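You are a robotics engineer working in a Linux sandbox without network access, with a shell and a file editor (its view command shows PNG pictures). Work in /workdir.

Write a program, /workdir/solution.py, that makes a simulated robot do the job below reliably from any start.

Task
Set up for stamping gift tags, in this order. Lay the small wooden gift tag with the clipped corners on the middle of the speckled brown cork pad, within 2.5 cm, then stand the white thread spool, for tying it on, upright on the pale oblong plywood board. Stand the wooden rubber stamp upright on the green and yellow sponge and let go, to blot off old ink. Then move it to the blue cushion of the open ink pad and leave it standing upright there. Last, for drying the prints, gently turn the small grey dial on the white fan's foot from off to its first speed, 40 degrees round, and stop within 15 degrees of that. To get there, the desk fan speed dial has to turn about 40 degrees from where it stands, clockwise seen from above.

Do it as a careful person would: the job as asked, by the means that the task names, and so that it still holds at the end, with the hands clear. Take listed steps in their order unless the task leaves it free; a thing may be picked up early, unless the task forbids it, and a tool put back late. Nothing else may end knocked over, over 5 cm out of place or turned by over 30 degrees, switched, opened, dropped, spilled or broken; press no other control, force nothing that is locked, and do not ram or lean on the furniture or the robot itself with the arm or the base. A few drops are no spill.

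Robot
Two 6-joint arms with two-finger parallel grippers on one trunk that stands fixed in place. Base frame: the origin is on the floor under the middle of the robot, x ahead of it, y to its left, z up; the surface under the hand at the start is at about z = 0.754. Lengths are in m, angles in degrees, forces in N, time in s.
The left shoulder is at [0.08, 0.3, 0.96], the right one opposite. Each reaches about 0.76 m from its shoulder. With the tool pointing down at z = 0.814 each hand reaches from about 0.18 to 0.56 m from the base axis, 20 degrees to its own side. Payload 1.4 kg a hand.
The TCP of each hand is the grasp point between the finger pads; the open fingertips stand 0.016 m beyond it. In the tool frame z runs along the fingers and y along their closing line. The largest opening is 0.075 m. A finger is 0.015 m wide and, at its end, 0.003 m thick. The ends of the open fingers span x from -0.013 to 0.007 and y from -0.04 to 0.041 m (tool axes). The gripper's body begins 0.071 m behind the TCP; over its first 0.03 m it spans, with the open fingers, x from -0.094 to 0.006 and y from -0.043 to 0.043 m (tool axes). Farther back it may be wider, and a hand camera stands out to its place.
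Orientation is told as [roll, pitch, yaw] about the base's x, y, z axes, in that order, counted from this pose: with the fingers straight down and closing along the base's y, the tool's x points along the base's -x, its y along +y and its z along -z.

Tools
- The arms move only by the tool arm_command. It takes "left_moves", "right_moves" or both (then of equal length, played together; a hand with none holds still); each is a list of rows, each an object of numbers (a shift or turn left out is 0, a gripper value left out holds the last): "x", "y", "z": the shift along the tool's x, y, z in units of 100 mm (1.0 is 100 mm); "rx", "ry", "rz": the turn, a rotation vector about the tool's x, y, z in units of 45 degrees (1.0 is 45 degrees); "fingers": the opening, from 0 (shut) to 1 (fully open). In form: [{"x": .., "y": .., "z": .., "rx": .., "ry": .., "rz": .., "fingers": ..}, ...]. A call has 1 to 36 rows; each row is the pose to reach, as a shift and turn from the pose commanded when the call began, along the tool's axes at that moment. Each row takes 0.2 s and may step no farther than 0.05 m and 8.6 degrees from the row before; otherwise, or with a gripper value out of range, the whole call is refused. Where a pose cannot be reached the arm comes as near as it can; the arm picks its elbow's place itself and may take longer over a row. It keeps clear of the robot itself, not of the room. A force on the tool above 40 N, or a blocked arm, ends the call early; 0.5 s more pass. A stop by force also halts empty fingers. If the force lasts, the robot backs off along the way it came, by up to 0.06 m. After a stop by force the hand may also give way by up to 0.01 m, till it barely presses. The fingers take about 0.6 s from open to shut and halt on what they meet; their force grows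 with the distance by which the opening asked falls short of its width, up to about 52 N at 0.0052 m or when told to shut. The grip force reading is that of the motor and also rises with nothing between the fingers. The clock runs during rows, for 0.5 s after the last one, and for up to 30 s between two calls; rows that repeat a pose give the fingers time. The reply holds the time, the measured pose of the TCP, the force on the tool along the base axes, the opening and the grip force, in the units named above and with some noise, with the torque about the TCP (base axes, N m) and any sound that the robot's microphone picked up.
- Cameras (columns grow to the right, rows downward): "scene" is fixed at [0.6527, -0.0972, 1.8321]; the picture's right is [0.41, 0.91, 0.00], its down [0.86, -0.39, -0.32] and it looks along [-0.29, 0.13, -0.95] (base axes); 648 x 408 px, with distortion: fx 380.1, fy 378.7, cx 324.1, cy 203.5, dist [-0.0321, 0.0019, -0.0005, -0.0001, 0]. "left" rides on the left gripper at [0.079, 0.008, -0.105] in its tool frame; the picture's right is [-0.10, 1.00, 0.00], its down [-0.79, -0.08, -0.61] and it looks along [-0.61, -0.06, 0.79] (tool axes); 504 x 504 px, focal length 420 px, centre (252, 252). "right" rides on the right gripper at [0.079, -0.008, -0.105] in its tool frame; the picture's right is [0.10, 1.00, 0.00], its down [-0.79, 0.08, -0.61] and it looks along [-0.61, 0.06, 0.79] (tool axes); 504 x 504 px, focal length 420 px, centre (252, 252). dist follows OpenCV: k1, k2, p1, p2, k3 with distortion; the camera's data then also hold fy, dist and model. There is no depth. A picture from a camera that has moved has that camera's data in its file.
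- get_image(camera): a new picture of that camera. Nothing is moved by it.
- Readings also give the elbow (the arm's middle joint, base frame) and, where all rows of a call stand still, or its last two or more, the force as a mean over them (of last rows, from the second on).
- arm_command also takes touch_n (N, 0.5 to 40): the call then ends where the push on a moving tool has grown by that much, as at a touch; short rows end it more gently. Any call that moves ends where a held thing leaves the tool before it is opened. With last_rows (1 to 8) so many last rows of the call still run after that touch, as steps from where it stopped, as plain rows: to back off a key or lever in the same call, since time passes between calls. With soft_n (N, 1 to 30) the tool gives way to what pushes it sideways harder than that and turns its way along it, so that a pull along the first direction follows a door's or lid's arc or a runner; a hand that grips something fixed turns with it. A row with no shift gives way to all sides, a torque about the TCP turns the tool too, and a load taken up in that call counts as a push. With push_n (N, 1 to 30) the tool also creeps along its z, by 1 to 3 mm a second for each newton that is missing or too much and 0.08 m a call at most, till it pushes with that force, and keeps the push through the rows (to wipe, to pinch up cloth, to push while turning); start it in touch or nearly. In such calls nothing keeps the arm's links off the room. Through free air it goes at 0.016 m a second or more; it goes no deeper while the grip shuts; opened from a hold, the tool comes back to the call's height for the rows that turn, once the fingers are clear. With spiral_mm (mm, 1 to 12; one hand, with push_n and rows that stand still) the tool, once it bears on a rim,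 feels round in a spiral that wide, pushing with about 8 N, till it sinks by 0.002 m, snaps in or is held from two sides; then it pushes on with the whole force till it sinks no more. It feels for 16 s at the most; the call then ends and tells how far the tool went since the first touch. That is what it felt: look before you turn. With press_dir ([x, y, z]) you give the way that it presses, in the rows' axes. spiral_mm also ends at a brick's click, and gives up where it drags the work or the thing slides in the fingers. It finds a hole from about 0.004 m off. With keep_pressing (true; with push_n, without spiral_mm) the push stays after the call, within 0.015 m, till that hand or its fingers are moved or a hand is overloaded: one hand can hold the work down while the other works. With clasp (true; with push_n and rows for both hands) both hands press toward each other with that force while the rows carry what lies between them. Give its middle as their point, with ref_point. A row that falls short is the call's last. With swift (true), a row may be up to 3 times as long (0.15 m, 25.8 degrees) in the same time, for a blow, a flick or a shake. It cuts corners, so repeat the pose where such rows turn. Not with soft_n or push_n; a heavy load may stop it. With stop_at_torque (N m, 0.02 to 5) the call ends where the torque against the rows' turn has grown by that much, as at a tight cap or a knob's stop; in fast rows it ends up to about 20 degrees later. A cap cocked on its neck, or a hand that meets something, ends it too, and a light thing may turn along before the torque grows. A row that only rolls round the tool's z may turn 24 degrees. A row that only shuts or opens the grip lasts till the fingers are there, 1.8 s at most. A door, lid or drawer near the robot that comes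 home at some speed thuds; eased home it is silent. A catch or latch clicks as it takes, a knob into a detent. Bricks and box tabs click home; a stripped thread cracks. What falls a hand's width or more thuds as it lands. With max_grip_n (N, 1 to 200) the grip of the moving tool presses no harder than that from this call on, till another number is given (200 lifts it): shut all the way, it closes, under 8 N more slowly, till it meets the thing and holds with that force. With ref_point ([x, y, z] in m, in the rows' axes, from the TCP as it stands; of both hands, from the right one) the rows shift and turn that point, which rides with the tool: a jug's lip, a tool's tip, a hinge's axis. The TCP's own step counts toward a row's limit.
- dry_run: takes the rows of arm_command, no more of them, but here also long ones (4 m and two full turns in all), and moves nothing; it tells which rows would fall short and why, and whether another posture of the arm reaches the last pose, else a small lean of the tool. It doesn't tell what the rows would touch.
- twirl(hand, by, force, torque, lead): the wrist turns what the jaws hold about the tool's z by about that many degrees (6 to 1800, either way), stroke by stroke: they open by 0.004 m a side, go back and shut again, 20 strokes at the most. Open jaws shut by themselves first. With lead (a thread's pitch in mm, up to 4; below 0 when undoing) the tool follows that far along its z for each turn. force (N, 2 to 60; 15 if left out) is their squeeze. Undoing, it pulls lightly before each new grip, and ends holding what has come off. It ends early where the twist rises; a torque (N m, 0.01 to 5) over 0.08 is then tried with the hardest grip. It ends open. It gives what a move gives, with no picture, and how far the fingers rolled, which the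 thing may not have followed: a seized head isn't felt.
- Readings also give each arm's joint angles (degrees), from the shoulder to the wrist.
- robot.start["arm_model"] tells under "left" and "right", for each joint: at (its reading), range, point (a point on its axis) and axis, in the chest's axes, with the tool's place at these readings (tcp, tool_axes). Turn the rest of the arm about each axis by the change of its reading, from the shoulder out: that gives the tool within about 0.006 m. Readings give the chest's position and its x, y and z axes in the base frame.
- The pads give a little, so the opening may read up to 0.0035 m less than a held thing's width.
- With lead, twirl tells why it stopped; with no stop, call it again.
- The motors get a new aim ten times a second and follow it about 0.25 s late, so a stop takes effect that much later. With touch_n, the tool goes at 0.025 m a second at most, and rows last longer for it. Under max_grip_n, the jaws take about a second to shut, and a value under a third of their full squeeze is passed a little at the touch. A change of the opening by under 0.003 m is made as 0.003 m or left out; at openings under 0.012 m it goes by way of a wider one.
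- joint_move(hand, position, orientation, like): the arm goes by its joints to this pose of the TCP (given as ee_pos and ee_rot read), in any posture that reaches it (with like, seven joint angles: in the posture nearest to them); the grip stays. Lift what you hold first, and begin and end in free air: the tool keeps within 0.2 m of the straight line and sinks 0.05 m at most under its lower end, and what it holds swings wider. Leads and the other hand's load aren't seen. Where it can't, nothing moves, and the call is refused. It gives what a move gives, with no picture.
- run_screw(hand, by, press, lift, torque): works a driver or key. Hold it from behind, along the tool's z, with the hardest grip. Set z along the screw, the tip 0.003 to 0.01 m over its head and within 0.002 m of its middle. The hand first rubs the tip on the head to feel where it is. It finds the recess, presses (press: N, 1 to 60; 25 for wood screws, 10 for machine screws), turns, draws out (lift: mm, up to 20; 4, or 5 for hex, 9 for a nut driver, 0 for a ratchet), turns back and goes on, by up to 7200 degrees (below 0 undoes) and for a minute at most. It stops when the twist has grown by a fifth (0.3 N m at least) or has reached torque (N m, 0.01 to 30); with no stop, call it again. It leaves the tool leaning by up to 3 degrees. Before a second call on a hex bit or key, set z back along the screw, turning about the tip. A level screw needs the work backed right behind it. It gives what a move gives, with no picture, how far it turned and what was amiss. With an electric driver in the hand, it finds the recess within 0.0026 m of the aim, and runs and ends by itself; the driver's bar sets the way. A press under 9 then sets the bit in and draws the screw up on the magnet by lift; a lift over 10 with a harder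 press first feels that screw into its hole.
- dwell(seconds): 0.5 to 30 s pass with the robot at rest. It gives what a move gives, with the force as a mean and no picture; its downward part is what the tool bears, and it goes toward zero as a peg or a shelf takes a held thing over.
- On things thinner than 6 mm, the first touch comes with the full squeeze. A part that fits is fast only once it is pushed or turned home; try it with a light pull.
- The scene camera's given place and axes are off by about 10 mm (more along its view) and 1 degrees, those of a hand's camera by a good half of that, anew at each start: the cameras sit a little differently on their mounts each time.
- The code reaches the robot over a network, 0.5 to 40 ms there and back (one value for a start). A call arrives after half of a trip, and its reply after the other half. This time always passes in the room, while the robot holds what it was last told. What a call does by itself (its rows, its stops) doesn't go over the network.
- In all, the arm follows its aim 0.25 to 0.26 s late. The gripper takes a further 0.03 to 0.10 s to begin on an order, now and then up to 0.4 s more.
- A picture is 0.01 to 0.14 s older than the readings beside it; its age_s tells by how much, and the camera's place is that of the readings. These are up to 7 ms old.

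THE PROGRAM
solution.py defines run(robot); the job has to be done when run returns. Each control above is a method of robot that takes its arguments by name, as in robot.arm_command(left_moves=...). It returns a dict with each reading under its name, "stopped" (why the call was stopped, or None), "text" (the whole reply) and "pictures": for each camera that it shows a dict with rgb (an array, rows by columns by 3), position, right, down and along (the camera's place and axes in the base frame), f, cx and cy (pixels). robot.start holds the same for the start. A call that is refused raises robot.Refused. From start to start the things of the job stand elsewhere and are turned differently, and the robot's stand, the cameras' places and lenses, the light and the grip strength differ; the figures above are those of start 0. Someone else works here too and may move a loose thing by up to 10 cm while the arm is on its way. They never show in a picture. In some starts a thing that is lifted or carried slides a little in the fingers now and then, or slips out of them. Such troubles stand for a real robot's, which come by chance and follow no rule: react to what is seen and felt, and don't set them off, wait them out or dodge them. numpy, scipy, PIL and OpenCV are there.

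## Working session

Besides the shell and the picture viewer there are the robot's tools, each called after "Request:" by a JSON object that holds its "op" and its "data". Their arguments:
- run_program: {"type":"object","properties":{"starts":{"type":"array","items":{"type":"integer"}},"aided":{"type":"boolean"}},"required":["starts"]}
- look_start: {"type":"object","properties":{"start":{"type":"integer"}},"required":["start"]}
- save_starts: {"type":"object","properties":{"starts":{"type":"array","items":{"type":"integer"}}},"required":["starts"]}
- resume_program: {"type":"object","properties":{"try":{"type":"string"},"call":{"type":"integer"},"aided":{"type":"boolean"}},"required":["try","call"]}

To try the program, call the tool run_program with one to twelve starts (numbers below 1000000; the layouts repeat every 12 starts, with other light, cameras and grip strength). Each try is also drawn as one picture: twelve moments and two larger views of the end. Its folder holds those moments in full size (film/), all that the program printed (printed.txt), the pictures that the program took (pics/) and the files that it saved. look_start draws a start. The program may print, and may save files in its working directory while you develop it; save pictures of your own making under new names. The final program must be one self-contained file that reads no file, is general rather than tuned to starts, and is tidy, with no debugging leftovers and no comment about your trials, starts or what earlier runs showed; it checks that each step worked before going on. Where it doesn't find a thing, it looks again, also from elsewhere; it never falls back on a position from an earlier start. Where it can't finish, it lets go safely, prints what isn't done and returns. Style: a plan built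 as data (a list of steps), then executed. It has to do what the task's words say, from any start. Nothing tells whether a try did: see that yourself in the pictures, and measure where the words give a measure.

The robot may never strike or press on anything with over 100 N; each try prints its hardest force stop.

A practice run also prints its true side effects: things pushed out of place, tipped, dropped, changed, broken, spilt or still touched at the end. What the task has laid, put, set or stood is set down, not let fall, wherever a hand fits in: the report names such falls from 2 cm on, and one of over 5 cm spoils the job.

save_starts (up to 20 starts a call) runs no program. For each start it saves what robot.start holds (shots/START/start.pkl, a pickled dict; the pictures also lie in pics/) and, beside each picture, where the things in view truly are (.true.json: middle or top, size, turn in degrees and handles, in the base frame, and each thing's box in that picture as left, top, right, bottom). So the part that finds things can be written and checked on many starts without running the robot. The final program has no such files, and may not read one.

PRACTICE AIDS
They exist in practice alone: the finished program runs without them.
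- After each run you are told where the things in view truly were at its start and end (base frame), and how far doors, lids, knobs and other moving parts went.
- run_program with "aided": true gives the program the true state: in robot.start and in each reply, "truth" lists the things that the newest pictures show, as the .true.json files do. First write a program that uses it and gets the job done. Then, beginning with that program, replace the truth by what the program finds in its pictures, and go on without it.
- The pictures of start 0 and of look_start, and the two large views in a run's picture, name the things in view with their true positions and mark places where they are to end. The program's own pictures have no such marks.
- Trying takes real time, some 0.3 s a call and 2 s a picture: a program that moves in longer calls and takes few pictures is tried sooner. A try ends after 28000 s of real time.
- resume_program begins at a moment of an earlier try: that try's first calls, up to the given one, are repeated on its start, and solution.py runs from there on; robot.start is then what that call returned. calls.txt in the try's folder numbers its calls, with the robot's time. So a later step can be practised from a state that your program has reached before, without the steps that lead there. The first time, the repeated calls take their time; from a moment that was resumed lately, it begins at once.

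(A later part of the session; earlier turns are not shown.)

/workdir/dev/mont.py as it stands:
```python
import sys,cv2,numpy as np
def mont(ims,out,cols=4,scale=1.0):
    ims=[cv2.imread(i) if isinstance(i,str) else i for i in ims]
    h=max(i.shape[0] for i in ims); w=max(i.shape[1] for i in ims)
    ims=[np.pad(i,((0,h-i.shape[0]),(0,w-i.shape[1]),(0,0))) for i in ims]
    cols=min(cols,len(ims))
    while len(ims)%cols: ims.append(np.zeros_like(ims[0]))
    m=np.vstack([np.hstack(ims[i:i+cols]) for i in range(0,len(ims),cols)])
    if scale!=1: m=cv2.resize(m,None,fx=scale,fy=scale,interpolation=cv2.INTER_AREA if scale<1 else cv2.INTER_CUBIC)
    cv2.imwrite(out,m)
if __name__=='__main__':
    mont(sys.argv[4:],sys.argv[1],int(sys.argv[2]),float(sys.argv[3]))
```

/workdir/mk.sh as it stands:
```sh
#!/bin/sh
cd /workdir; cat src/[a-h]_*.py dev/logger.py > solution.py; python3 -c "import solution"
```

```bash
cd /workdir; cat src/d_world.py src/e_space.py
```

```text
# ---------------------------------------------------------------- what is believed

HANDS = ("left", "right")
TABLE = 0.76
FINGERTIP = np.array([0.004, 0.0012, 0.016])    # the corner that the camera sees, from the pad's face
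RACK = 0.83                                     # how far down a hand's picture the fingers' rack begins
FINGER = [np.array([[x, y, z] for z, xs, thick in layers for x in xs for y in (0, thick)]) for layers in (
    ((.016, (-.008, .004), .003), (-.01, (-.028, .007), .009)),
    ((-.01, (-.028, .007), .009), (-.045, (-.056, .007), .02)),
    ((-.045, (-.056, .007), .02), (-.066, (-.098, .007), .029)))]


def finger_parts(gap):
    return [(part + [0, gap / 2, 0]) * [1, side, 1] for side in (-1, 1) for part in FINGER]


class Belief:
    """Mean and covariance of named groups of unknowns (an iterated Kalman filter)."""

    def __init__(self):
        self.slots, self.mean, self.cov = {}, np.zeros(0), np.zeros((0, 0))

    def reset(self, name, mean, sigma):
        if name not in self.slots:
            self.slots[name] = np.arange(len(mean)) + len(self.mean)
            self.mean, self.cov = np.r_[self.mean, mean], np.pad(self.cov, (0, len(mean)))
        slot = self.slots[name]
        self.cov[slot], self.cov[:, slot] = 0, 0
        self.mean[slot], self.cov[slot, slot] = mean, np.square(sigma)

    def loosen(self, name, sigma):
        self.cov[self.slots[name], self.slots[name]] += np.square(sigma)

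    def __getitem__(self, name):
        return self.mean[self.slots[name]]

    def doubt(self, name):
        return np.sqrt(self.cov[self.slots[name], self.slots[name]].sum())

    def copy(self):
        twin = Belief()
        twin.slots, twin.mean, twin.cov = dict(self.slots), self.mean.copy(), self.cov.copy()
        return twin

    def updated(self, names, misfit, sigma, guess=None):
        """The belief after a measurement, and how much of a surprise that was (chi squared)."""
        slot = np.concatenate([self.slots[name] for name in names])
        prior, spread = self.mean[slot], self.cov[np.ix_(slot, slot)]
        stiffness, after = inv(spread), self.copy()
        if guess is not None:
            after.mean[slot] = guess.mean[slot]
        for _ in range(4):
            error = misfit(after) / sigma
            jacobian = np.empty((len(error), len(slot)))
            for column, index in enumerate(slot):
                after.mean[index] += 1e-6
                jacobian[:, column] = (misfit(after) / sigma - error) / 1e-6
                after.mean[index] -= 1e-6
            usual = max(3 * np.median(np.abs(error)), 1e-3)
            weighted = jacobian.T / (1 + (error / usual) ** 2 * (len(error) > 8))
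            posterior = inv(stiffness + weighted @ jacobian)
            after.mean[slot] += posterior @ (stiffness @ (prior - after.mean[slot]) - weighted @ error)
        change, gain = after.mean[slot] - prior, self.cov[:, slot] @ stiffness
        after.mean = self.mean + gain @ change
        after.cov = self.cov + gain @ (posterior - spread) @ gain.T
        after.cov = (after.cov + after.cov.T) / 2
        return after, change @ stiffness @ change


def resting(state):
    """Pose from x, y, height over the table, yaw, two leans and the spin about the thing's own axis."""
    lean = Rotation.from_euler("ZYX", state[3:6]).as_matrix()
    cos, sin = np.cos(state[6]), np.sin(state[6])
    return frame(state[:3], lean @ [[cos, -sin, 0], [sin, cos, 0], [0, 0, 1]])


def lens_pose(picture):
    axes = np.column_stack([picture["right"], picture["down"], picture["along"]])
    return frame(picture["position"], Rotation.from_matrix(axes).as_matrix())


def read_pose(reply, hand):
    return frame(reply[hand + "_ee_pos"]) @ turn("xyz", *reply[hand + "_ee_rot"]) @ turn("y", 180)


class World:
    """Where things are, and how the arms and cameras differ from their readings; every look refines both."""

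    def __init__(self, start):
        self.chains = {hand: Chain(start, hand) for hand in HANDS}
        self.mounts = {hand: inv(read_pose(start, hand)) @ lens_pose(start["pictures"][hand]) for hand in HANDS}
        self.mounts["scene"] = lens_pose(start["pictures"]["scene"])
        self.known, self.phantoms, self.postures, self.tips = set(), [], {}, {hand: [] for hand in HANDS}
        self.belief = Belief()
        for thing in THINGS:
            self.belief.reset(thing, np.zeros(7), np.ones(7))
        self.belief.reset("blur", [0.0], [1.0])
        self.belief.reset("play", np.zeros(6), np.ones(6))
        self.belief.reset("table", [TABLE], [0.003])
        self.belief.reset("scene", np.zeros(6), np.r_[0.012, 0.012, 0.025, [1.2 * DEG] * 3])
        for hand in HANDS:
            self.belief.reset(hand, np.zeros(6), np.r_[0.005, 0.005, 0.012, [0.7 * DEG] * 3])
            self.belief.reset(hand + " joints", np.zeros(6), np.array([0.4, 0.7, 0.9, 2.5, 2, 2]) * DEG)
            self.align(View(hand, start["pictures"][hand], None, read_pose(start, hand), start[hand + "_finger_gap"]))

    @property
    def table(self):
        return self.belief["table"][0]

    def tool(self, hand, posture, reading, belief=None):
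        """The tool's true pose at a reading."""
        read, true = self.chains[hand].forward(np.array([posture, posture + (belief or self.belief)[hand + " joints"]]))
        return true @ inv(read) @ reading

    def eye(self, view, belief=None):
        belief = belief or self.belief
        mount = self.mounts[view.camera] @ twist(belief[view.camera])
        if view.camera == "scene":
            return mount
        return self.tool(view.camera, view.posture, view.reading, belief) @ twist(belief["play"]) @ mount

    def pose(self, thing, belief=None):
        belief = belief or self.belief
        return raised(resting(belief[thing]), belief["table"][0])

    def place(self, thing):
        return apply(self.pose(thing), thing.middle)

    def expect(self, thing, pose):
        """Notes that a thing has been set down at about this pose."""
        axes = Rotation.from_matrix(pose[:3, :3])
        lying = pose[2, 2] < 0.8
        yaw, lean, spin = axes.as_euler("ZXZ") if lying else (heading(pose[:, 0]) * DEG, 0, 0)
        self.belief.reset(thing, [*pose[:3, 3] - self.table * UP, yaw, 0, lean, spin],
                          [0.01, 0.01, 0.001, 10 * DEG if thing.stances[int(lying)].period else 1e-3, 0.02, 0.02, 1e-3])
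        self.known.add(thing)

    def placed(self, view, thing, belief=None):
        """The thing's pose in the camera's frame."""
        return inv(self.eye(view, belief)) @ self.pose(thing, belief)

    def support(self, thing, spot, margin=0.003):
        """The known thing that `thing` would rest on at a spot, or None for the table."""
        for other in (SPONGE, CORK, INK, BOARD):
            if thing in (TAG, SPOOL, STAMP) and other in self.known:
                if np.all(np.abs(apply(inv(self.pose(other)), spot)[:2]) < np.array(other.size[:2]) / 2 + margin):
                    return other
        return None

    def level(self, support):
        """Height of a support's top over the table."""
        return 0.0 if support is None else self.belief[support][2] + support.size[2]

    def cores(self, view, evidence, thing, near, within):
        """Pixels in the thick of patches of the thing's colour that are about as broad as it would look there."""
        eye, height = self.eye(view), self.table + thing.stances[0].height + thing.middle[2]
        depth = cv2.distanceTransform(np.uint8(cv2.blur(evidence, (3, 3)) > 0.1), cv2.DIST_L2, 3)
        rows, columns = np.nonzero(depth)
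        far = norm(view.on_level(eye, np.c_[columns, rows], height)[:, :2] - near[:2], axis=1) > within
        depth[rows[far], columns[far]] = 0
        for _ in range(60):
            _, radius, _, pixel = cv2.minMaxLoc(depth)
            if radius < 1.9:
                return
            expected = view.project(apply(inv(eye), thing.points - thing.middle + view.on_level(eye, pixel, height)))
            breadth, length = sorted(cv2.minAreaRect(np.float32(expected))[1])
            cv2.circle(depth, pixel, int(max(1.3 * radius, 0.3 * length)), 0, -1)
            if 0.15 * breadth < radius < 0.9 * breadth and length < 600:
                yield np.array(pixel), length

    def oddness(self, thing, stance, state):
        """What speaks against a find: it lies on its side, is far out, or is where a close look showed none."""
        far = min(norm((state[:3] - chain.base)[:2]) for chain in self.chains.values())
        return (0.08 * bool(stance.lean) + 2 * max(0, far - 0.64)
                + 0.25 * sum(other is thing and norm(spot[:2] - state[:2]) < 0.04 for other, spot in self.phantoms))

    def candidates(self, view, thing, near, within):
        """States in which the picture may show the thing, best first, as (score, stance, state)."""
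        eye, evidence = self.eye(view), view.evidence(thing)

        def attempt(stance, yaw, level, pixel, reach):
            state = np.array([0, 0, level + stance.height, yaw * DEG, 0, stance.lean * DEG, stance.spin * DEG])
            offset = apply(resting(state), thing.middle) + self.table * UP
            state[:2] = (view.on_level(eye, pixel, offset[2]) - offset)[:2]
            score, pixel = match(view, evidence, thing, inv(eye) @ raised(resting(state), self.table), reach)
            state[:2] = (view.on_level(eye, pixel, offset[2]) - offset)[:2]
            return score, yaw, pixel, state

        found = []
        for core, length in self.cores(view, evidence, thing, near, within):
            under = [view.on_level(eye, core, self.table + rise) for rise in (0.01, 0.04, 0.08)]
            for support in {None, *(self.support(thing, spot, 0.02) for spot in under)}:
                for stance in thing.stances:
                    yaw, pixel = 0, core
                    for turns, reach in ((range(0, 360, 20), 0.5), (range(-20, 21, 10), 0.2), ((-5, 0, 5), 0.1)):
                        score, yaw, pixel, state = max(
                            (attempt(stance, yaw + by, self.level(support), pixel, reach * length)
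                             for by in turns if abs(by) < max(stance.period, 1)), key=lambda tried: tried[0])
                    if score > 0.55 and self.support(thing, apply(resting(state), thing.middle)) is support and not any(
                            norm(state[:3] - other[:3]) < 0.005 and stance == how for _, how, other in found):
                        found.append((score - self.oddness(thing, stance, state), stance, state))
        return sorted(found, key=lambda tried: -tried[0])

    def measure(self, view, thing, before, pixel=None):
        """Fits the thing's outline, from a belief and, if given, the pixel of its middle. Gives (quality, belief)."""
        evidence = view.evidence(thing)
        unknowns = [view.camera, "table", "blur", thing] + [view.camera + " joints", "play"] * (view.camera in HANDS)
        per_mm = 0.001 * view.focal[0] / norm(self.placed(view, thing, before)[:3, 3])
        before.reset("blur", [-0.25 - 0.1 * per_mm], [0.3 + 0.1 * per_mm])
        before.loosen(thing, [0.0005, 0.0005, 0.0002, 0.3 * DEG * bool(thing.stances[0].period), 0, 0, 0])
        after = before

        def seen(belief, points):
            return view.project(apply(self.placed(view, thing, belief), points))

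        if pixel is not None:
            after, _ = before.updated(unknowns, lambda belief: seen(belief, thing.middle) - pixel, 1 + per_mm)
        for reach in (round(2 + 3 * per_mm), round(2 + per_mm), 2):
            points, pixels, normals, telling, total = edges(view, evidence, thing, self.placed(view, thing, after), reach)
            if len(points) < max(8, 0.35 * total):
                return 0.0, before

            def misfit(belief):
                return ((seen(belief, points) - pixels) * normals).sum(axis=1) + belief["blur"]

            sigma = (0.4 + 0.15 * per_mm) * np.sqrt(max(1, len(points) / 14))
            after, surprise = before.updated(unknowns, misfit, sigma, after)
        inliers = (np.abs(misfit(after)) < 0.7 + 0.5 * per_mm).sum()
        return inliers / max(telling, 0.55 * total) - max(0, surprise - 12) / 50, after

    def confirm(self, view, thing, shown):
        """Says whether the picture shows a known thing where it was, and learns from it if so."""
        if thing not in self.known or view.shown(apply(self.placed(view, thing), thing.points)) < shown:
            return False
        reach = 0.06 + 1.5 * self.belief.doubt(view.camera + " joints") if view.camera in HANDS else 0.02
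        score, pixel = match(view, view.evidence(thing), thing, self.placed(view, thing), reach * view.focal[0])
        quality, after = self.measure(view, thing, self.belief.copy(), pixel) if score > 0.5 else (0.0, None)
        if quality > 0.7:
            self.belief = after
            view.seen.add(thing)
        return quality > 0.7

    def seek(self, view, thing, near, within):
        """Says whether the picture shows the thing within some distance of a spot, and puts it there if so."""
        best, chosen = 1.15, None
        for score, stance, state in self.candidates(view, thing, near, within)[:6]:
            give = thing.give if state[2] - stance.height < 0.002 else 0.002
            lean = min(give / thing.size[0], 0.025)
            before = self.belief.copy()
            before.reset(thing, state, [0.05, 0.05, give, 1.0 if stance.period else 1e-3,
                                        lean, lean + 0.05 * bool(stance.lean), 1e-3])
            quality, after = self.measure(view, thing, before)
            if quality > 0.6 and score + quality > best:
                best, chosen = score + quality, after
        if chosen is not None:
            self.belief = chosen
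            self.known.add(thing)
            view.seen.add(thing)
        return chosen is not None

    def forget(self, thing):
        """Notes that a thing is not where it was taken to be."""
        self.known.discard(thing)
        self.phantoms = [*self.phantoms[-3:], (thing, self.place(thing))]

    def vacant(self, view, thing):
        """Whether the picture shows that a known thing is no longer where it was."""
        inside = view.paint(np.zeros_like(view.hidden), [apply(self.placed(view, thing), part) for part in thing.parts])
        evidence = view.evidence(thing)[inside > 0]
        return evidence.sum() < -0.2 * len(evidence)

    def in_camera(self, hand, points, belief=None):
        """Points of the tool's frame in the frame of its camera."""
        return apply(inv(self.mounts[hand] @ twist((belief or self.belief)[hand])), points)

    def align(self, view):
        """Learns how a camera sits on its hand from the open fingertips, once two pictures agree on one."""
        for side in (-1, 1):
            corner = (FINGERTIP + [0, view.gap / 2, 0]) * [1, side, 1]
            tip, earlier = fingertip(view, view.project(self.in_camera(view.camera, corner))), self.tips[view.camera]
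            if tip is None:
                continue
            if any(norm(tip - pixel) < 2 and norm(view.reading - reading) > 0.1 for pixel, reading in earlier):
                after, surprise = self.belief.updated(
                    [view.camera], lambda belief: view.project(self.in_camera(view.camera, corner, belief)) - tip, 1.0)
                self.belief = after if surprise < 30 else self.belief
            earlier.append((tip, view.reading))

    def admit(self, view, load=()):
        """Takes in a hand's new picture: allows for the arm's play, and masks the fingers and their load."""
        self.belief.reset("play", np.zeros(6), np.r_[[0.0007] * 3, [0.2 * DEG] * 3])
        moved = np.abs(view.posture - self.postures.get(view.camera, view.posture))
        self.postures[view.camera] = view.posture
        self.belief.loosen(view.camera + " joints", np.array([0.01, 0.06, 0.06, 0.1, 0.2, 0.1]) * DEG
                           + moved * [0, 0.008, 0.008, 0.012, 0.004, 0.002])
        if view.gap > 0.074:
            self.align(view)
        view.paint(view.hidden, [self.in_camera(view.camera, part) for part in finger_parts(view.gap)])
        view.hidden[int(RACK * len(view.hidden)):] = 1
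        view.hidden = cv2.dilate(view.hidden, np.ones((7, 7), np.uint8))
        covered = view.paint(np.zeros_like(view.hidden), [self.in_camera(view.camera, part) for part in load])
        view.hidden |= cv2.dilate(covered, np.ones((31, 31), np.uint8))


def fingertip(view, expected):
    """Pixel of a fingertip that stands clear against the table near where it is expected, or None."""
    column, row = np.int32(expected) - 45
    window = np.s_[row:row + 110, column:column + 90]
    count, labels = cv2.connectedComponents(np.uint8(view.image[window][..., 0] < 125))
    label = np.bincount(labels[-1], minlength=2)[1:].argmax() + 1
    finger = labels == label
    top = np.argmax(finger.sum(axis=1) >= 3)
    widths = finger.sum(axis=1)
    if count < 2 or not 5 < top < 85 or not 4 <= widths[top + 3] <= 16 or not 13 <= widths[top + 20] <= 36:
        return None
    middle = np.nonzero(finger[top + 1:top + 4])[1].mean()
    red = view.image[window][top - 4:top + 4, max(0, round(middle) - 1):round(middle) + 2, 0].mean(axis=1)
    edge = top - 4.5 + np.clip((red - red[-1]) / (red[0] - red[-1] + 1e-6), 0, 1).sum()
    return np.array([column + middle, row + edge])


# ---------------------------------------------------------------- room to move

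OPENING = 0.075
CAGE_HEIGHT = 0.265
TIP_BALLS = [(.002, .014, .002), (-.006, .014, .002)]      # x, z, radius
FINGER_BALLS = [(.002, 0, .004), (-.016, 0, .004), (0, -.02, .007), (-.03, -.02, .007), (-.003, -.045, .01),
                (-.048, -.047, .01), (-.007, -.07, .013), (-.046, -.07, .013), (-.086, -.073, .012)]
BODY_BALLS = [*((x, y, -.086, .016) for x in (-.081, -.044, -.009) for y in (-.028, 0, .028)),
              (-.044, 0, -.13, .036), (-.044, 0, -.185, .04), (-.095, 0, -.185, .038), (-.044, 0, -.25, .05),
              (.02, 0, -.125, .016), (.055, 0, -.125, .013), (.092, 0, -.122, .015)]


def hand_balls(gap=OPENING, tips=True):
    """Balls (x, y, z, radius) that fill the hand, in the tool's frame."""
    return np.array(BODY_BALLS + [(x, side * (gap / 2 + radius), z, radius) for side in (-1, 1)
                                  for x, z, radius in FINGER_BALLS + TIP_BALLS * tips])


def load_balls(thing, grip):
    """The corners and edges of a held thing, in the tool's frame."""
    steps = (-0.5, 0, 0.5)
    points = np.array([(x, y, z) for x in steps for y in steps for z in (0, 1)]) * thing.size
    return np.c_[apply(inv(grip), points), np.zeros(len(points))]


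def box_distance(points, half):
    beyond = np.abs(points) - half
    return norm(np.maximum(beyond, 0), axis=-1) + np.minimum(beyond.max(axis=-1), 0)


class Space:
    """Distances to what a hand could hit: known things, and clutter wherever no picture showed bare table."""
    CELL, CORNER, CELLS, CLUTTER = 0.01, np.array([0.05, -0.75, 0.005]), (95, 150, 22), 11

    def __init__(self, world):
        self.world, self.sights, self.field = world, [], None

    def note(self, view):
        """Keeps a picture's word on where nothing stands: bare table, and the known things that it shows."""
        bare = np.uint8(view.masks["table"])
        for thing in view.seen - {FOOT, DIAL}:
            placed = self.world.placed(view, thing)
            if view.camera == "scene":
                view.paint(bare, [apply(placed, slab(thing.size[0] + 0.02, thing.size[1] + 0.02, 0, thing.size[2]))])
            elif thing.size[2] < 0.04:
                own = view.paint(np.zeros_like(bare), [apply(placed, thing.points)]) & view.masks[thing.colour]
                bare |= cv2.dilate(own, np.ones((9, 9)))
        bare = cv2.morphologyEx(bare, cv2.MORPH_CLOSE, np.ones((3, 3))) & (view.hidden == 0)
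        self.sights = [*self.sights[-60:], (view, cv2.distanceTransform(np.pad(bare, 1), cv2.DIST_L2, 3))]
        self.field = None

    def carve(self):
        cells = np.indices((*self.CELLS[:2], self.CLUTTER)).reshape(3, -1).T
        for view, bare in self.sights:
            points = apply(inv(self.world.eye(view)), cells * self.CELL + self.CORNER + self.world.table * UP)
            columns, rows = np.int32(np.clip(view.project(points) + 1.5, 0, np.array(bare.shape[::-1]) - 1)).T
            cells = cells[bare[rows, columns] * points[:, 2] < 0.008 * view.focal[0]]
        if FOOT in self.world.known:
            beside_fan = norm((cells * self.CELL + self.CORNER - self.world.place(FOOT))[:, :2], axis=1) > 0.145
            cells = cells[beside_fan]
        free = np.ones(self.CELLS, bool)
        free[tuple(cells.T)] = False
        self.field = ndimage.distance_transform_edt(free) * self.CELL

    def from_clutter(self, points):
        if self.field is None:
            self.carve()
        cells = (points - self.CORNER - self.world.table * UP) / self.CELL
        return ndimage.map_coordinates(self.field, np.moveaxis(cells, -1, 0), order=1, mode="nearest")

    def from_solids(self, points, ignore=()):
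        """Distance from the table, the robot's stand, the things of the job and the fan's cage and foot."""
        world = self.world
        stand = world.chains["left"].base
        distances = [points[..., 2] - world.table,
                     box_distance(points - [stand[0] - 0.1, 0, 0], [0.175, stand[1] + 0.15, world.table + 0.14])]
        for thing in world.known - {FOOT, DIAL, *ignore}:
            half = np.array(thing.size) / 2
            distances.append(box_distance(apply(inv(world.pose(thing)), points) - half[2] * UP, half))
        if FOOT in world.known:
            foot = world.place(FOOT)
            around = np.stack([norm((points - foot)[..., :2], axis=-1), points[..., 2] - world.table], axis=-1)
            distances.append(box_distance(around, [FOOT.size[0] / 2, 0.02]))
            if DIAL in world.known:
                dial = world.place(DIAL)
                local = apply(inv(frame([*dial[:2], world.table + CAGE_HEIGHT]) @ turn("z", heading(foot - dial))), points)
                around = np.stack([local[..., 0] - 0.065, norm(local[..., 1:], axis=-1)], axis=-1)
                distances.append(box_distance(around, [0.03, 0.084]) - 0.05)
            else:
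                distances.append(box_distance(around - [0, CAGE_HEIGHT], [0.15, 0.15]))
        return np.min(distances, axis=0)

    def risk(self, poses, balls, ignore=(), margin=0.02):
        """For each tool pose: 0 if the balls keep the margin, about 1 where they graze, far more where they hit."""
        points = apply(poses, balls[:, :3])
        solid = (self.from_solids(points, ignore) - balls[:, 3]).min(axis=-1)
        clutter = np.maximum(0, 1 - (self.from_clutter(points) - balls[:, 3]) / margin) ** 2
        return (np.maximum(0, 1 - solid / margin) ** 2 + np.maximum(0, -solid) * 2000
                + clutter.max(axis=-1) + 0.1 * clutter.sum(axis=-1))
```

```bash
cd /workdir; cat src/f_arm.py src/g_eyes.py; cat dev/exp4.py dev/logger.py; cat dev/ov.sh
```

```text
# ---------------------------------------------------------------- moving an arm

HOVER = 0.035
ELBOW = 2


class Setback(Exception):
    """Something didn't go as planned; the step looks again and starts over."""


class Arm:
    """One arm, steered by where its tool truly is."""

    def __init__(self, robot, world, space, hand):
        self.robot, self.world, self.space, self.hand = robot, world, space, hand
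        self.chain = world.chains[hand]
        self.held = self.grip = None
        self.shunned = []
        self.read(robot.start)

    def read(self, reply):
        self.posture = np.radians(reply[self.hand + "_joint angles"])[self.chain.joints]
        self.reading = read_pose(reply, self.hand)
        self.gap = reply[self.hand + "_finger_gap"]
        self.force = np.array(reply[self.hand + "_wrist_force"])
        self.stopped = reply.get("stopped")

    @property
    def offsets(self):
        return self.world.belief[self.hand + " joints"]

    @property
    def pose(self):
        return self.world.tool(self.hand, self.posture, self.reading)

    @property
    def balls(self):
        hand = hand_balls(self.gap)
        return hand if self.held is None else np.vstack([hand, load_balls(self.held, self.grip)])

    def solve(self, poses):
        """Postures for true poses, and how many degrees their readings stay from the joints' ends."""
        postures, room = self.chain.inverse(poses)
        read = postures - self.offsets
        return postures, np.minimum(room, np.minimum(read - self.chain.low, self.chain.high - read).min(axis=1) / DEG)

    def effort(self, poses, ignore=(), hover=HOVER, margin=0.02, spare=0.02):
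        """How awkward it is to work at each of the poses, coming from above, with a share of the reach to spare.

        Infinite where it can't be done."""
        flat, balls = poses.reshape(-1, 4, 4), hand_balls()
        lowest = (flat[:, 2, :3] @ balls[:, :3].T + flat[:, 2, 3:] - balls[:, 3]).min(axis=1)
        near = norm(flat[:, :2, 3] - self.chain.base[:2], axis=1) < 0.78
        level = (np.abs(flat[:, 2, 1]) < 0.09) & (flat[:, 2, 2] < -0.2)
        fit = np.nonzero(near & level & (lowest > self.world.table - 0.002))[0]
        costs = np.full(len(flat), np.inf)
        if len(fit):
            _, first, copies = np.unique(flat[fit].round(4).reshape(-1, 16), axis=0, return_index=True, return_inverse=True)
            work = flat[fit[first]]
            above = raised(work, hover)
            above[:, :2, 3] += spare * (work[:, :2, 3] - self.chain.base[:2])
            postures, room = self.solve(above)
            room = np.min([room, self.solve(work)[1], postures[:, ELBOW] / DEG / 3], axis=0)
            balls = hand_balls(tips=False)
            cost = (self.space.risk(work, balls, ignore, margin) + 0.5 * self.space.risk(above, balls, ignore, margin)
                    + np.maximum(0, 1 - room / 15) ** 2 + 0.5 * (1 + work[:, 2, 2]))
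            for pose in self.shunned:
                cost += 0.5 * (norm((work - pose)[:, :3, 3], axis=1) < 0.08) * (angle_between(work, pose) < 18)
            costs[fit] = np.where((room > 2) & (cost < 8), cost, np.inf)[copies.ravel()]
        return costs.reshape(poses.shape[:-2])

    def send(self, rows, **options):
        self.read(self.robot.arm_command(**{self.hand + "_moves": rows}, **options))
        if self.held and abs(self.gap - self.held.hold[1]) > 0.012:
            self.held, lost = None, self.held
            raise Setback(f"the {lost.name} left the fingers")

    def follow(self, postures, pace=0.03, **options):
        """Runs through postures at `pace` metres a row, easing in and out. Ends early at a stop."""
        postures = np.vstack([self.posture + self.offsets, postures])
        dense = np.vstack([np.linspace(a, b, 8, endpoint=False) for a, b in zip(postures, postures[1:])] + [postures[-1:]])
        poses = self.chain.forward(dense)
        steps = inv(poses[:-1]) @ poses[1:]
        effort = np.maximum(norm(steps[:, :3, 3], axis=1) / pace, Rotation.from_matrix(steps[:, :3, :3]).magnitude() / DEG / 5.5)
        run = np.r_[0, np.cumsum(effort + 1e-9)]
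        stride = np.r_[0.5, np.ones(int(run[-1])), 0.5, 0]
        stops = np.cumsum(stride) / stride.sum() * run[-1]
        readings = self.chain.forward(np.column_stack([np.interp(stops, run, joint) for joint in dense.T]) - self.offsets)
        for part in np.array_split(readings, 1 + len(readings) // 36):
            rows = [untwist(step) * ([10] * 3 + [4 / np.pi] * 3) for step in inv(self.reading) @ part]
            self.send([dict(zip(("x", "y", "z", "rx", "ry", "rz"), row.tolist())) for row in rows], **options)
            if self.stopped:
                return

    def line(self, goal, pace=0.02, **options):
        """Moves the tool straight to a pose."""
        step = untwist(inv(self.pose) @ goal)
        shares = np.linspace(0, 1, 2 + int(norm(step[:3]) / 0.02))[1:]
        postures, _ = self.solve(np.array([self.pose @ twist(share * step) for share in shares]))
        self.follow(postures, pace, **options)

    def miss(self, goal):
        """How far the tool is from a pose, counting a degree as two millimetres."""
        step = untwist(inv(self.pose) @ goal)
        return max(norm(step[:3]), 0.002 * norm(step[3:]) / DEG)

    def settle(self, goal, within=0.0012):
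        """Makes up for what the soft joints have left of the way to a pose."""
        for _ in range(3):
            if self.miss(goal) < within or self.stopped:
                break
            self.line(goal)

    def glide(self, goal, within=0.0012):
        """Moves the tool slowly and straight to a pose."""
        self.line(goal, 0.01)
        self.settle(goal, within)

    def touch_down(self, goal):
        """Lowers the tool till it bears lightly on what it should meet at about this pose.

        If the soft wrist skids sideways at the touch, it is lifted and set down again at the height just felt."""
        self.settle(raised(goal, 0.012), 0.002)
        free, heights = self.force[2], [self.pose[2, 3] - goal[2, 3]]
        for _ in range(13):
            self.line(raised(goal, heights[-1] - 0.004) if heights[-1] > 0.005 else raised(self.pose, -0.004))
            heights.append(self.pose[2, 3] - goal[2, 3])
            log("touch", np.round(np.array(heights[-2:]) * 1000, 1), self.force, np.round((self.pose - goal)[:2, 3] * 1000, 1))
            steps = 2 if heights[-1] < 0.005 else 4
            slowed = heights[-2] - heights[-1] < 0.002
            stalled = len(heights) > steps and heights[-1 - steps] - heights[-1] < 0.0035
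            if slowed and heights[-1] < 0.007 and norm((self.pose - goal)[:2, 3]) > 0.006:
                self.settle(raised(goal, heights[-1] + 0.01), 0.002)
                self.settle(raised(goal, heights[-1]), 0.002)
                return
            if self.stopped or slowed and (stalled or self.force[2] > free + 8):
                return
            if heights[-1] < -0.012:
                break
        raise Setback(f"the {self.hand} hand felt nothing where it was to set down")

    def route(self, goal):
        """Postures on the lowest, shortest way to a pose that keeps clear of things."""
        start = self.pose
        ends, _ = self.solve(goal)
        first, last = self.posture + self.offsets, ends[0]
        middle = self.chain.forward((first + last) / 2)
        across = np.cross(UP, goal[:3, 3] - start[:3, 3])
        across /= max(norm(across), 0.1)
        routes = [(0.0, np.array([first, last]))]
        for rise in (-0.02, 0.01, 0.04, 0.07, 0.1, 0.14):
            level = max(start[2, 3], goal[2, 3]) + rise
            for side in (0, 0.05, -0.05, 0.1, -0.1, 0.16, -0.16):
                vias = [raised(pose, max(0, level - pose[2, 3])) for pose in (start, frame(side * across) @ middle, goal)]
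                routes.append((0.05 + 3 * (rise + 0.02) + abs(side), np.array(vias)))
        vias, room = self.solve(np.concatenate([poses for _, poses in routes[1:]]))
        best = []
        for index, (cost, _) in enumerate(routes):
            chosen = slice(max(0, 3 * index - 3), 3 * index)
            postures = np.vstack([first, vias[chosen][room[chosen] > 0], last])
            dense = np.vstack([np.linspace(a, b, 12 if index else 40) for a, b in zip(postures, postures[1:])])
            poses = self.chain.forward(dense)
            lengths = norm(np.gradient(apply(poses, np.array([-0.02, 0, -0.05])), axis=0), axis=1)
            risks = self.space.risk(poses, self.balls, margin=0.025 if self.held else 0.04)
            best.append((cost + 40 * risks @ lengths, index, postures[1:]))
        return min(best)[2]

    def travel(self, goal, within=0.0012):
        """Brings the tool to a pose in free air."""
        if self.miss(goal) > within:
            self.follow(self.route(goal), 0.02 if self.held else 0.03)
            self.settle(goal, within)
            if self.stopped or self.miss(goal) > 0.015:
                self.shunned.append(goal)
                raise Setback(f"the {self.hand} hand was held up on its way ({self.stopped or 'it fell short'})")

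    def fingers(self, gap, force=200):
        """Opens or shuts the fingers where they are."""
        self.send([{"fingers": gap / OPENING}] * 3, max_grip_n=force)

    def park(self):
        side = np.sign(self.chain.base[1])
        self.travel(aim([*(self.chain.base[:2] + [0.19, 0.25 * side]), TABLE + 0.19], 50 * side), 0.012)


# ---------------------------------------------------------------- looking

WORKPLACE = np.array([0.45, 0.05]), 0.48                    # middle and radius
NEAR, MIDWAY, FAR = (0.25, 0), (0.33, 15), (0.36, 38)       # reach and tilt of a hand that looks from above
SURVEY = [("right", 35, NEAR), ("right", 48, MIDWAY), ("right", 38, FAR), ("right", 8, FAR),
          ("left", -15, NEAR), ("left", -52, MIDWAY), ("left", -12, MIDWAY), ("left", -5, FAR)]
SEARCH = [("left", -35, FAR), ("left", -55, NEAR), ("left", 22, NEAR), ("left", 22, MIDWAY), ("left", 25, FAR),
          ("right", 60, NEAR), ("right", 5, NEAR), ("right", 10, MIDWAY), *SURVEY]


class Eyes:
    """Takes the pictures, and puts the cameras where they can see."""

    def __init__(self, robot, world, space, arms):
        self.robot, self.world, self.space, self.arms = robot, world, space, arms

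    def use(self, arm):
        """Makes room for one arm, or with None for the scene camera."""
        for other in self.arms.values():
            if other is not arm and not other.held:
                other.park()

    def snap(self, camera, wanted=()):
        """Takes a picture and seeks the wanted things in it; others that show serve as landmarks."""
        world, arm = self.world, self.arms.get(camera)
        lens = self.robot.get_image(camera=camera)["pictures"][camera]
        if arm is None:
            view = View(camera, lens)
        else:
            view = View(camera, lens, arm.posture, lens_pose(lens) @ inv(world.mounts[camera]), arm.gap)
            world.admit(view, [apply(inv(arm.grip), part) for part in arm.held.parts] if arm.held else ())
        for thing in THINGS:
            world.confirm(view, thing, 0.2 if thing in wanted else 0.85)
        for thing in wanted:
            if thing in world.known - view.seen:
                gone = world.vacant(view, thing)
                if not world.seek(view, thing, world.place(thing), thing.size[0] / 2 + (0.12 if gone else 0.02)) and gone:
                    world.forget(thing)
            elif thing is DIAL and DIAL not in world.known and FOOT in view.seen:
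                world.seek(view, DIAL, world.place(FOOT), FOOT.size[0] / 2)
            elif thing is not DIAL and thing not in world.known:
                world.seek(view, thing, *WORKPLACE)
        self.space.note(view)
        log("snap", view, wanted)
        return view

    def overview(self):
        self.use(None)
        held = {arm.held for arm in self.arms.values()}
        return self.snap("scene", [thing for thing in LOOSE if thing not in held])

    def look_down(self, hand, azimuth, stance, wanted):
        arm, (reach, tilt) = self.arms[hand], stance
        self.use(arm)
        arm.travel(frame([*arm.chain.base[:2], TABLE + 0.19]) @ turn("z", azimuth) @ aim([reach, 0, 0], 0, tilt), 0.015)
        self.snap(hand, wanted)

    def survey(self):
        """Looks the table over from above and with both hands, which also tells how true each arm reads."""
        self.overview()
        for hand, azimuth, stance in SURVEY:
            self.look_down(hand, azimuth, stance, [thing for thing in (*LOOSE, FOOT) if thing not in self.world.known])

    def find(self, thing):
        """Unless it is known where a thing is, seeks it from above, and then with the hands all over the table."""
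        if thing not in self.world.known and thing in LOOSE:
            self.overview()
        for hand, azimuth, stance in SEARCH:
            if thing not in self.world.known:
                self.look_down(hand, azimuth, stance, [thing])
        if thing not in self.world.known:
            raise Setback(f"the {thing.name} is nowhere to be seen")

    def viewpoint(self, arm, thing, like, avoid):
        """A tool pose, if may be turned like another, that has a thing in plain view beyond the fingertips."""
        spot, ray = self.world.place(thing), apply(self.world.mounts[arm.hand], np.outer([0, 1], [0, -0.24, 0.97]))
        radial = heading(spot - arm.chain.base)
        turns = np.array([aim([0, 0, 0], radial + azimuth, tilt)
                          for azimuth in range(-100, 101, 10) for tilt in range(-10, 51, 10)])
        ranges = max(0.19, thing.size[0] + 0.1) + np.array([0, 0.03, 0.07, 0.12, 0.18])
        poses = np.array([frame(spot) @ turns @ frame(-ray[0] - far * (ray[1] - ray[0])) for far in ranges])
        lenses = apply(poses, ray[0])
        sight = np.array([spot + share * (lenses - spot) for share in np.arange(0.25, 1, 0.08)])
        blocked = np.minimum(self.space.from_solids(sight, [thing]), self.space.from_clutter(sight)) < 0.012
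        costs = arm.effort(poses, hover=0, margin=0.04) + 2 * ranges[:, None] + 0.1 * blocked.sum(axis=0)
        if like is not None:
            costs += 0.004 * angle_between(poses, like)
        for pose in avoid:
            costs += 0.03 * np.maximum(0, 25 - angle_between(poses, pose))
        if not np.isfinite(costs.min()):
            raise Setback(f"the {arm.hand} hand can't get a look at the {thing.name}")
        return poses[np.unravel_index(costs.argmin(), costs.shape)]

    def inspect(self, arm, thing, like=None, looks=1, enough=lambda: False):
        """Measures a thing, and what it rests on, from close by with the hand that is to work on it."""
        tried = []
        for _ in range(looks + 3):
            if thing is not DIAL:
                self.find(thing)
            if thing not in self.world.known:
                break
            self.use(arm)
            expected = self.world.place(thing)
            pose = self.viewpoint(arm, thing, like, tried)
            arm.travel(pose, 0.004)
            wanted = [FOOT, DIAL] if thing in (FOOT, DIAL) else [self.world.support(thing, expected), thing]
            seen = thing in self.snap(arm.hand, [each for each in wanted if each]).seen
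            if seen and norm(self.world.place(thing) - expected) > 0.035:
                continue
            tried.append(pose)
            looks -= seen
            if not looks or seen and enough():
                return
        self.world.forget(thing)
        raise Setback(f"the {thing.name} doesn't show from close by")

    def glance(self, arm, thing, hover):
        """With a load in the hand, gets a look past it at a thing that lies under the pose `hover`."""
        view = self.snap(arm.hand, [thing])
        if thing in self.world.known:
            steps, shares = np.arange(-0.16, 0.17, 0.02), np.linspace(-0.5, 0.5, 5)
            poses = np.array([frame([x, y, z]) @ hover for x in steps for y in steps for z in (0, 0.03)])
            top = np.array([(x, y, 1) for x in shares for y in shares]) * thing.size
            shown = view.shown(apply(inv(poses @ self.world.mounts[arm.hand]) @ self.world.pose(thing), top))
            detour = norm((poses - hover)[:, :3, 3] * [1, 1, 3], axis=1) + norm((poses - arm.pose)[:, :3, 3], axis=1) / 2
            costs = arm.effort(poses, hover=0) + self.space.risk(poses, arm.balls) + 3 * detour - 4 * np.minimum(shown, 0.65)
            log("glance", shown.max(), shown[costs.argmin()])
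            arm.travel(poses[costs.argmin()], 0.006)
            self.snap(arm.hand, [thing])


# dev: drops the carried thing once, part way
_keep = KEEP
PLAN = [PLAN[i] for i in _keep]
_follow = Arm.follow
_D = {"done": False}
def _dropping(self, postures, pace=0.03, **o):
    far = norm((self.chain.forward(postures[-1]) - self.pose)[:2, 3]) > 0.06
    if self.held and far and not _D["done"]:
        _D["n"] = _D.get("n", 0) + 1
        if _D["n"] > SKIP:
            _D["done"] = True
            rng = np.random.default_rng(int(abs(self.robot.start["left_ee_pos"][0] * 1e4 + self.robot.start["right_ee_pos"][2] * 1e5)) + SEED)
            ps = np.vstack([self.posture + self.offsets, postures])
            dense = np.vstack([np.linspace(a, b, 20, endpoint=False) for a, b in zip(ps, ps[1:])])
            run_ = np.r_[0, np.cumsum(norm(np.diff(self.chain.forward(dense)[:, :2, 3], axis=0), axis=1))]
            k = max(2, np.searchsorted(run_, rng.uniform(*SHARE) * run_[-1]))
            _follow(self, dense[1:k:2], pace)
            held, self.held = self.held, None
            if TILT:
                c = frame(self.pose[:3, 3]); self.line(c @ turn("z", heading(self.pose[:, 1])) @ turn("x", -TILT if self.pose[2, 2] < -0.9 else TILT * 0) @ turn("z", -heading(self.pose[:, 1])) @ inv(c) @ self.pose)
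            print("DROP", held.name, self.pose[:3, 3].round(3))
            self.fingers(OPENING)
            self.line(raised(self.pose, 0.03))
            self.held = held
            self.fingers(0, 20)
    return _follow(self, postures, pace, **o)
Arm.follow = _dropping


# ---- development logging
import pickle, time, traceback
np.set_printoptions(precision=4, suppress=True, linewidth=200)
_S = {"views": [], "n": 0}
_NAMES = {TAG:'plywood gift tag',CORK:'cork pad',BOARD:'plywood base board',SPOOL:'thread spool',SPONGE:'sponge',INK:'ink',STAMP:'rubber stamp',FOOT:'desk fan',DIAL:'desk fan speed dial'}
def _pose(p):
    z=p[:3,2]; tilt=np.degrees(np.arccos(np.clip(-z[2],-1,1))); az=heading(p[:3,1])-90
    tilt*=np.sign(z[0]*np.cos(az*DEG)+z[1]*np.sin(az*DEG)+1e-9)
    return f"({p[0,3]:.3f},{p[1,3]:.3f},{p[2,3]:.3f} az{wrapped(az):.0f} t{tilt:.0f})"
def log(kind, *a):
    if kind == "job": _S["job"] = a[0]; return
    job = _S["job"]; w = job.world; head = f"[{_S['robot'].n} {time.process_time():.0f}s]"
    if kind == "snap":
        v, wanted = a; T = {t['name']: t for t in _S['robot'].truth or []}; out = ''
        for th in THINGS:
            if th in v.seen:
                p = w.pose(th); t = T.get(_NAMES[th]); c = apply(p, np.array([0,0,th.size[2]/2]))
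                out += f" {th.name.split()[-1]}{'*' if th in wanted else ''}{'(lying)' if p[2,2]<.8 else ''}"
                if t:
                    e = (c - t.get('centre', t.get('top'))) * 1000; out += f":{e[0]:.0f},{e[1]:.0f}"
                    if th is DIAL: out += f" a{-w.belief[th][3]/DEG:.0f}/{t['now']} true{t['centre']} fan{T.get('desk fan',{}).get('centre')}"
            elif th in wanted: out += f" MISSED-{th.name.split()[-1]}{'' if th in w.known else '-gone'}"
        arm = job.arms.get(v.camera)
        if arm and arm.held and _NAMES[arm.held] in T:
            t = T[_NAMES[arm.held]]; p = arm.pose @ inv(arm.grip); e = (np.array(t['centre']) - apply(p, np.array([0,0,arm.held.size[2]/2]))) * 1000
            out += f" HELD true-pred {e.round(0)} tilt {t.get('tilt')} yaw {wrapped(t.get('yaw',0)-heading(p[:,0]),180):.0f}"
        print(head, v.camera, _pose(job.arms[v.camera].pose) if v.camera != 'scene' else '', out)
        im = v.lens['rgb'][..., ::-1].copy()
        for th in w.known:
            pl = w.placed(v, th)
            if pl[2, 3] > 0.05 and v.shown(apply(pl, th.points)) > 0:
                for q in outline(v, th, pl)[1]: cv2.circle(im, tuple(np.int32(np.clip(q + .5, -1e4, 1e4))), 1 if v.camera!='scene' else 0, (255,255,0) if th in v.seen else (255,0,255), -1)
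        cv2.drawContours(im, cv2.findContours(v.hidden, cv2.RETR_LIST, cv2.CHAIN_APPROX_NONE)[0], -1, (0,255,0))
        cv2.putText(im, str(_S['robot'].n), (5, 25), 0, .8, (255,255,255), 2)
        cv2.imwrite(f"ov_{_S['robot'].n:03d}.jpg", im)
        arm = job.arms.get(v.camera)
        _S["views"].append(dict(n=_S['robot'].n, camera=v.camera, lens={k: x for k, x in v.lens.items() if k != 'rgb'}, posture=v.posture, reading=v.reading, gap=v.gap,
            wanted=[t.name for t in wanted], seen=[t.name for t in v.seen], truth=T, before=_S.get('before'), held=arm and arm.held and (arm.held.name, arm.grip)))
    elif kind in ("choose", "halted"):
        c, arm, grip, goal = a[0]
        print(head, kind, round(c, 2), *((arm.hand, 'put', _pose(goal @ grip)) if arm else ()))
    elif a and isinstance(a[0], Arm):
        arm, p = a
        print(head, kind, _pose(p), 'err', np.round((arm.pose - p)[:3, 3] * 1000, 1), f"{angle_between(arm.pose, p):.1f}deg f", arm.force, 'gap', arm.gap)
    else: print(head, kind, *a)
class _Robot:
    def __init__(s, r): s.r, s.start, s.Refused, s.n, s.truth = r, r.start, r.Refused, 0, None
    def __getattr__(s, name):
        def call(**k):
            reply = getattr(s.r, name)(**k); s.n += 1
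            if name == 'get_image':
                s.truth = reply.get('truth'); w = _S['job'].world
                _S['before'] = (w.belief.mean.copy(), w.belief.cov.astype(np.float64), [t.name for t in w.known])
                cv2.imwrite(f"raw_{s.n:03d}.png", reply['pictures'][k['camera']]['rgb'][..., ::-1])
            if reply.get('stopped'): print(f"[{s.n}] STOPPED", reply['stopped'])
            return reply
        return call
_run = run
def run(robot):
    _S["robot"] = _Robot(robot)
    try: _run(_S["robot"])
    finally:
        st = {k: v for k, v in robot.start.items() if k != 'pictures'}
        st['pictures'] = robot.start['pictures']
        pickle.dump((st, _S["views"]), open("log.pkl", "wb"))
        import sys; sys.stdout.flush(); sys.stdout = sys.__stdout__
_run2 = run
def run(robot):
    import sys
    with open("trace.txt", "w") as f:
        sys.stdout = f
        try: _run2(robot)
        except Exception: traceback.print_exc(file=f); raise
        finally: sys.stdout = sys.__stdout__
    print(*[l for l in open("trace.txt") if not l.startswith(('[', ' '))], sep='')
#!/bin/sh
# ov.sh run cols scale n1 n2 ...
d=$(ls -d /workdir/runs/$1* | head -1); c=$2; s=$3; shift 3; f=""
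for n in "$@"; do f="$f $d/ov_$(printf %03d $n).jpg"; done
python3 /workdir/dev/mont.py /workdir/v/a.png $c $s $f
```

```bash
cd /workdir; sh mk.sh; cat runs/024_start27/trace.txt | cut -c1-220; ls runs/024_start27 | head -80
```

```text
[3 6s] scene   sponge*:8,2 cushion*:8,-1 board*:14,-1 pad*:14,1 tag*:10,-0 spool*:12,-1 stamp*:8,2
[5 6s] right (0.265,-0.154,0.952 az34 t0)  stamp:5,4 MISSED-foot-gone
[7 6s] right (0.274,-0.060,0.946 az47 t14)  pad:1,6 tag:-1,4 MISSED-foot-gone
[9 7s] right (0.344,-0.073,0.951 az38 t37)  cushion:-2,1 pad:2,3 tag:-1,2 MISSED-foot-gone
[11 7s] right (0.420,-0.254,0.949 az8 t39)  foot*:6,2
[14 8s] left (0.307,0.238,0.955 az-16 t2)  cushion:0,1 spool:2,2
[16 8s] left (0.259,0.044,0.946 az-52 t14)  sponge:2,3 stamp:2,2
[18 8s] left (0.382,0.231,0.950 az-12 t15) 
[20 9s] left (0.422,0.265,0.952 az-5 t38)  board:7,3
[20 10s] choose 0.15 left put (0.640,0.359,0.792 az6 t30)
[24 10s] left (0.595,0.356,0.852 az6 t20)  board*:8,3
[26 11s] left (0.336,0.325,0.838 az-50 t29)  pad:8,1 spool*:8,0
[26 11s] holds put the thread spool on the plywood board [-0.0803  0.2781 -0.0002] 0.9999893196996099 0.24811440629055015
[26 12s] choose 0.16 left put (0.643,0.357,0.791 az6 t30)
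[29 12s] left (0.358,0.302,0.816 az-40 t30)  cushion:5,-1 pad:8,-1 spool*:8,-0
[32 13s] take (0.360,0.300,0.781 az-40 t30) err [-0.4  0.4 -1.7] 0.3deg f [ 0.  -0.8 -0.5] gap 0.0751
[35 13s] left (0.356,0.300,0.810 az-40 t30)  MISSED-board HELD true-pred [-9. -1.  3.] tilt 1 yaw -55
[35 13s] glance 0.92 0.8
DROP thread spool [0.386 0.303 0.82 ]
Setback: the thread spool left the fingers.
[44 14s] scene   sponge*:4,0 cushion*:5,-1 board*:10,1 pad*:8,-0 tag*:6,-0 spool*(lying):8,1 stamp*:4,-0
[44 15s] choose 2.46 left put (0.640,0.352,0.792 az36 t60)
[47 15s] left (0.595,0.318,0.838 az36 t30)  board*:11,1
[50 16s] left (0.375,0.310,0.834 az-27 t-10)  spool*(lying):8,0
[50 16s] holds put the thread spool on the plywood board [-0.0517  0.2998  0.0138] -0.05077078498591283 0.2615935645491217
[50 16s] choose 2.14 left put (0.641,0.352,0.791 az36 t60)
[53 16s] left (0.368,0.314,0.810 az-30 t-33)  spool*(lying):8,0
[56 16s] take (0.367,0.314,0.777 az-30 t-32) err [1.  0.6 3.1] 0.2deg f [4.8 1.1 6. ] gap 0.0745
[59 16s] left (0.364,0.312,0.797 az-31 t-32)  MISSED-board HELD true-pred [-9.  1.  4.] tilt 90 yaw -2
[59 17s] glance 1.0 0.76
[62 17s] left (0.639,0.350,0.828 az35 t60)  MISSED-board HELD true-pred [-13.  -3.   1.] tilt 177 yaw -64
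[63 17s] left (0.639,0.350,0.828 az35 t60)  MISSED-board HELD true-pred [-13.  -3.   1.] tilt 177 yaw -64
[65 17s] touch [12.9 10. ] [-2.5 -0.7  2.9] [-0.8 -0.1]
[66 17s] touch [10.   9.1] [-5.9 -0.7  5.6] [-0.1  0. ]
[67 18s] touch [ 9.1 10.6] [-2.8 -1.9  5. ] [ 6.  -0.1]
[68 18s] touch [10.6  3.6] [-2.3 -0.4  3.6] [-0.   0.4]
[69 18s] touch [3.6 2.8] [-3.1 -0.6  3.5] [1.9 0.7]
[70 18s] touch [2.8 2.7] [-1.9 -0.6  4. ] [3.  0.9]
[70 18s] put (0.640,0.351,0.791 az35 t60) err [3.  0.9 2.7] 1.6deg f [-1.9 -0.6  4. ] gap 0.0262
[75 18s] left (0.615,0.342,0.849 az25 t29)  board*:9,1 spool*:11,1
[75 18s] holds put the thread spool on the plywood board [-0.0005 -0.0015  0.0082] 0.9999274108195879 -0.023772698333449506
Done: put the thread spool on the plywood board.
[77 19s] scene   sponge*:5,-1 cushion*:6,-1 board*:11,1 pad*:9,1 tag*:7,-1 spool*:12,0 stamp*:5,-1
[77 19s] holds put the thread spool on the plywood board [-0.0009 -0.0012  0.008 ] 0.9998920006326454 -0.02405287471721263
calls.txt
film
film.png
log.pkl
ov_003.jpg
ov_005.jpg
ov_007.jpg
ov_009.jpg
ov_011.jpg
ov_014.jpg
ov_016.jpg
ov_018.jpg
ov_020.jpg
ov_024.jpg
ov_026.jpg
ov_029.jpg
ov_035.jpg
ov_044.jpg
ov_047.jpg
ov_050.jpg
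ov_053.jpg
ov_059.jpg
ov_062.jpg
ov_063.jpg
ov_075.jpg
ov_077.jpg
pics
printed.txt
raw_003.png
raw_005.png
raw_007.png
raw_009.png
raw_011.png
raw_014.png
raw_016.png
raw_018.png
raw_020.png
raw_024.png
raw_026.png
raw_029.png
raw_035.png
raw_044.png
raw_047.png
raw_050.png
raw_053.png
raw_059.png
raw_062.png
raw_063.png
raw_075.png
raw_077.png
solution.py
trace.txt
```

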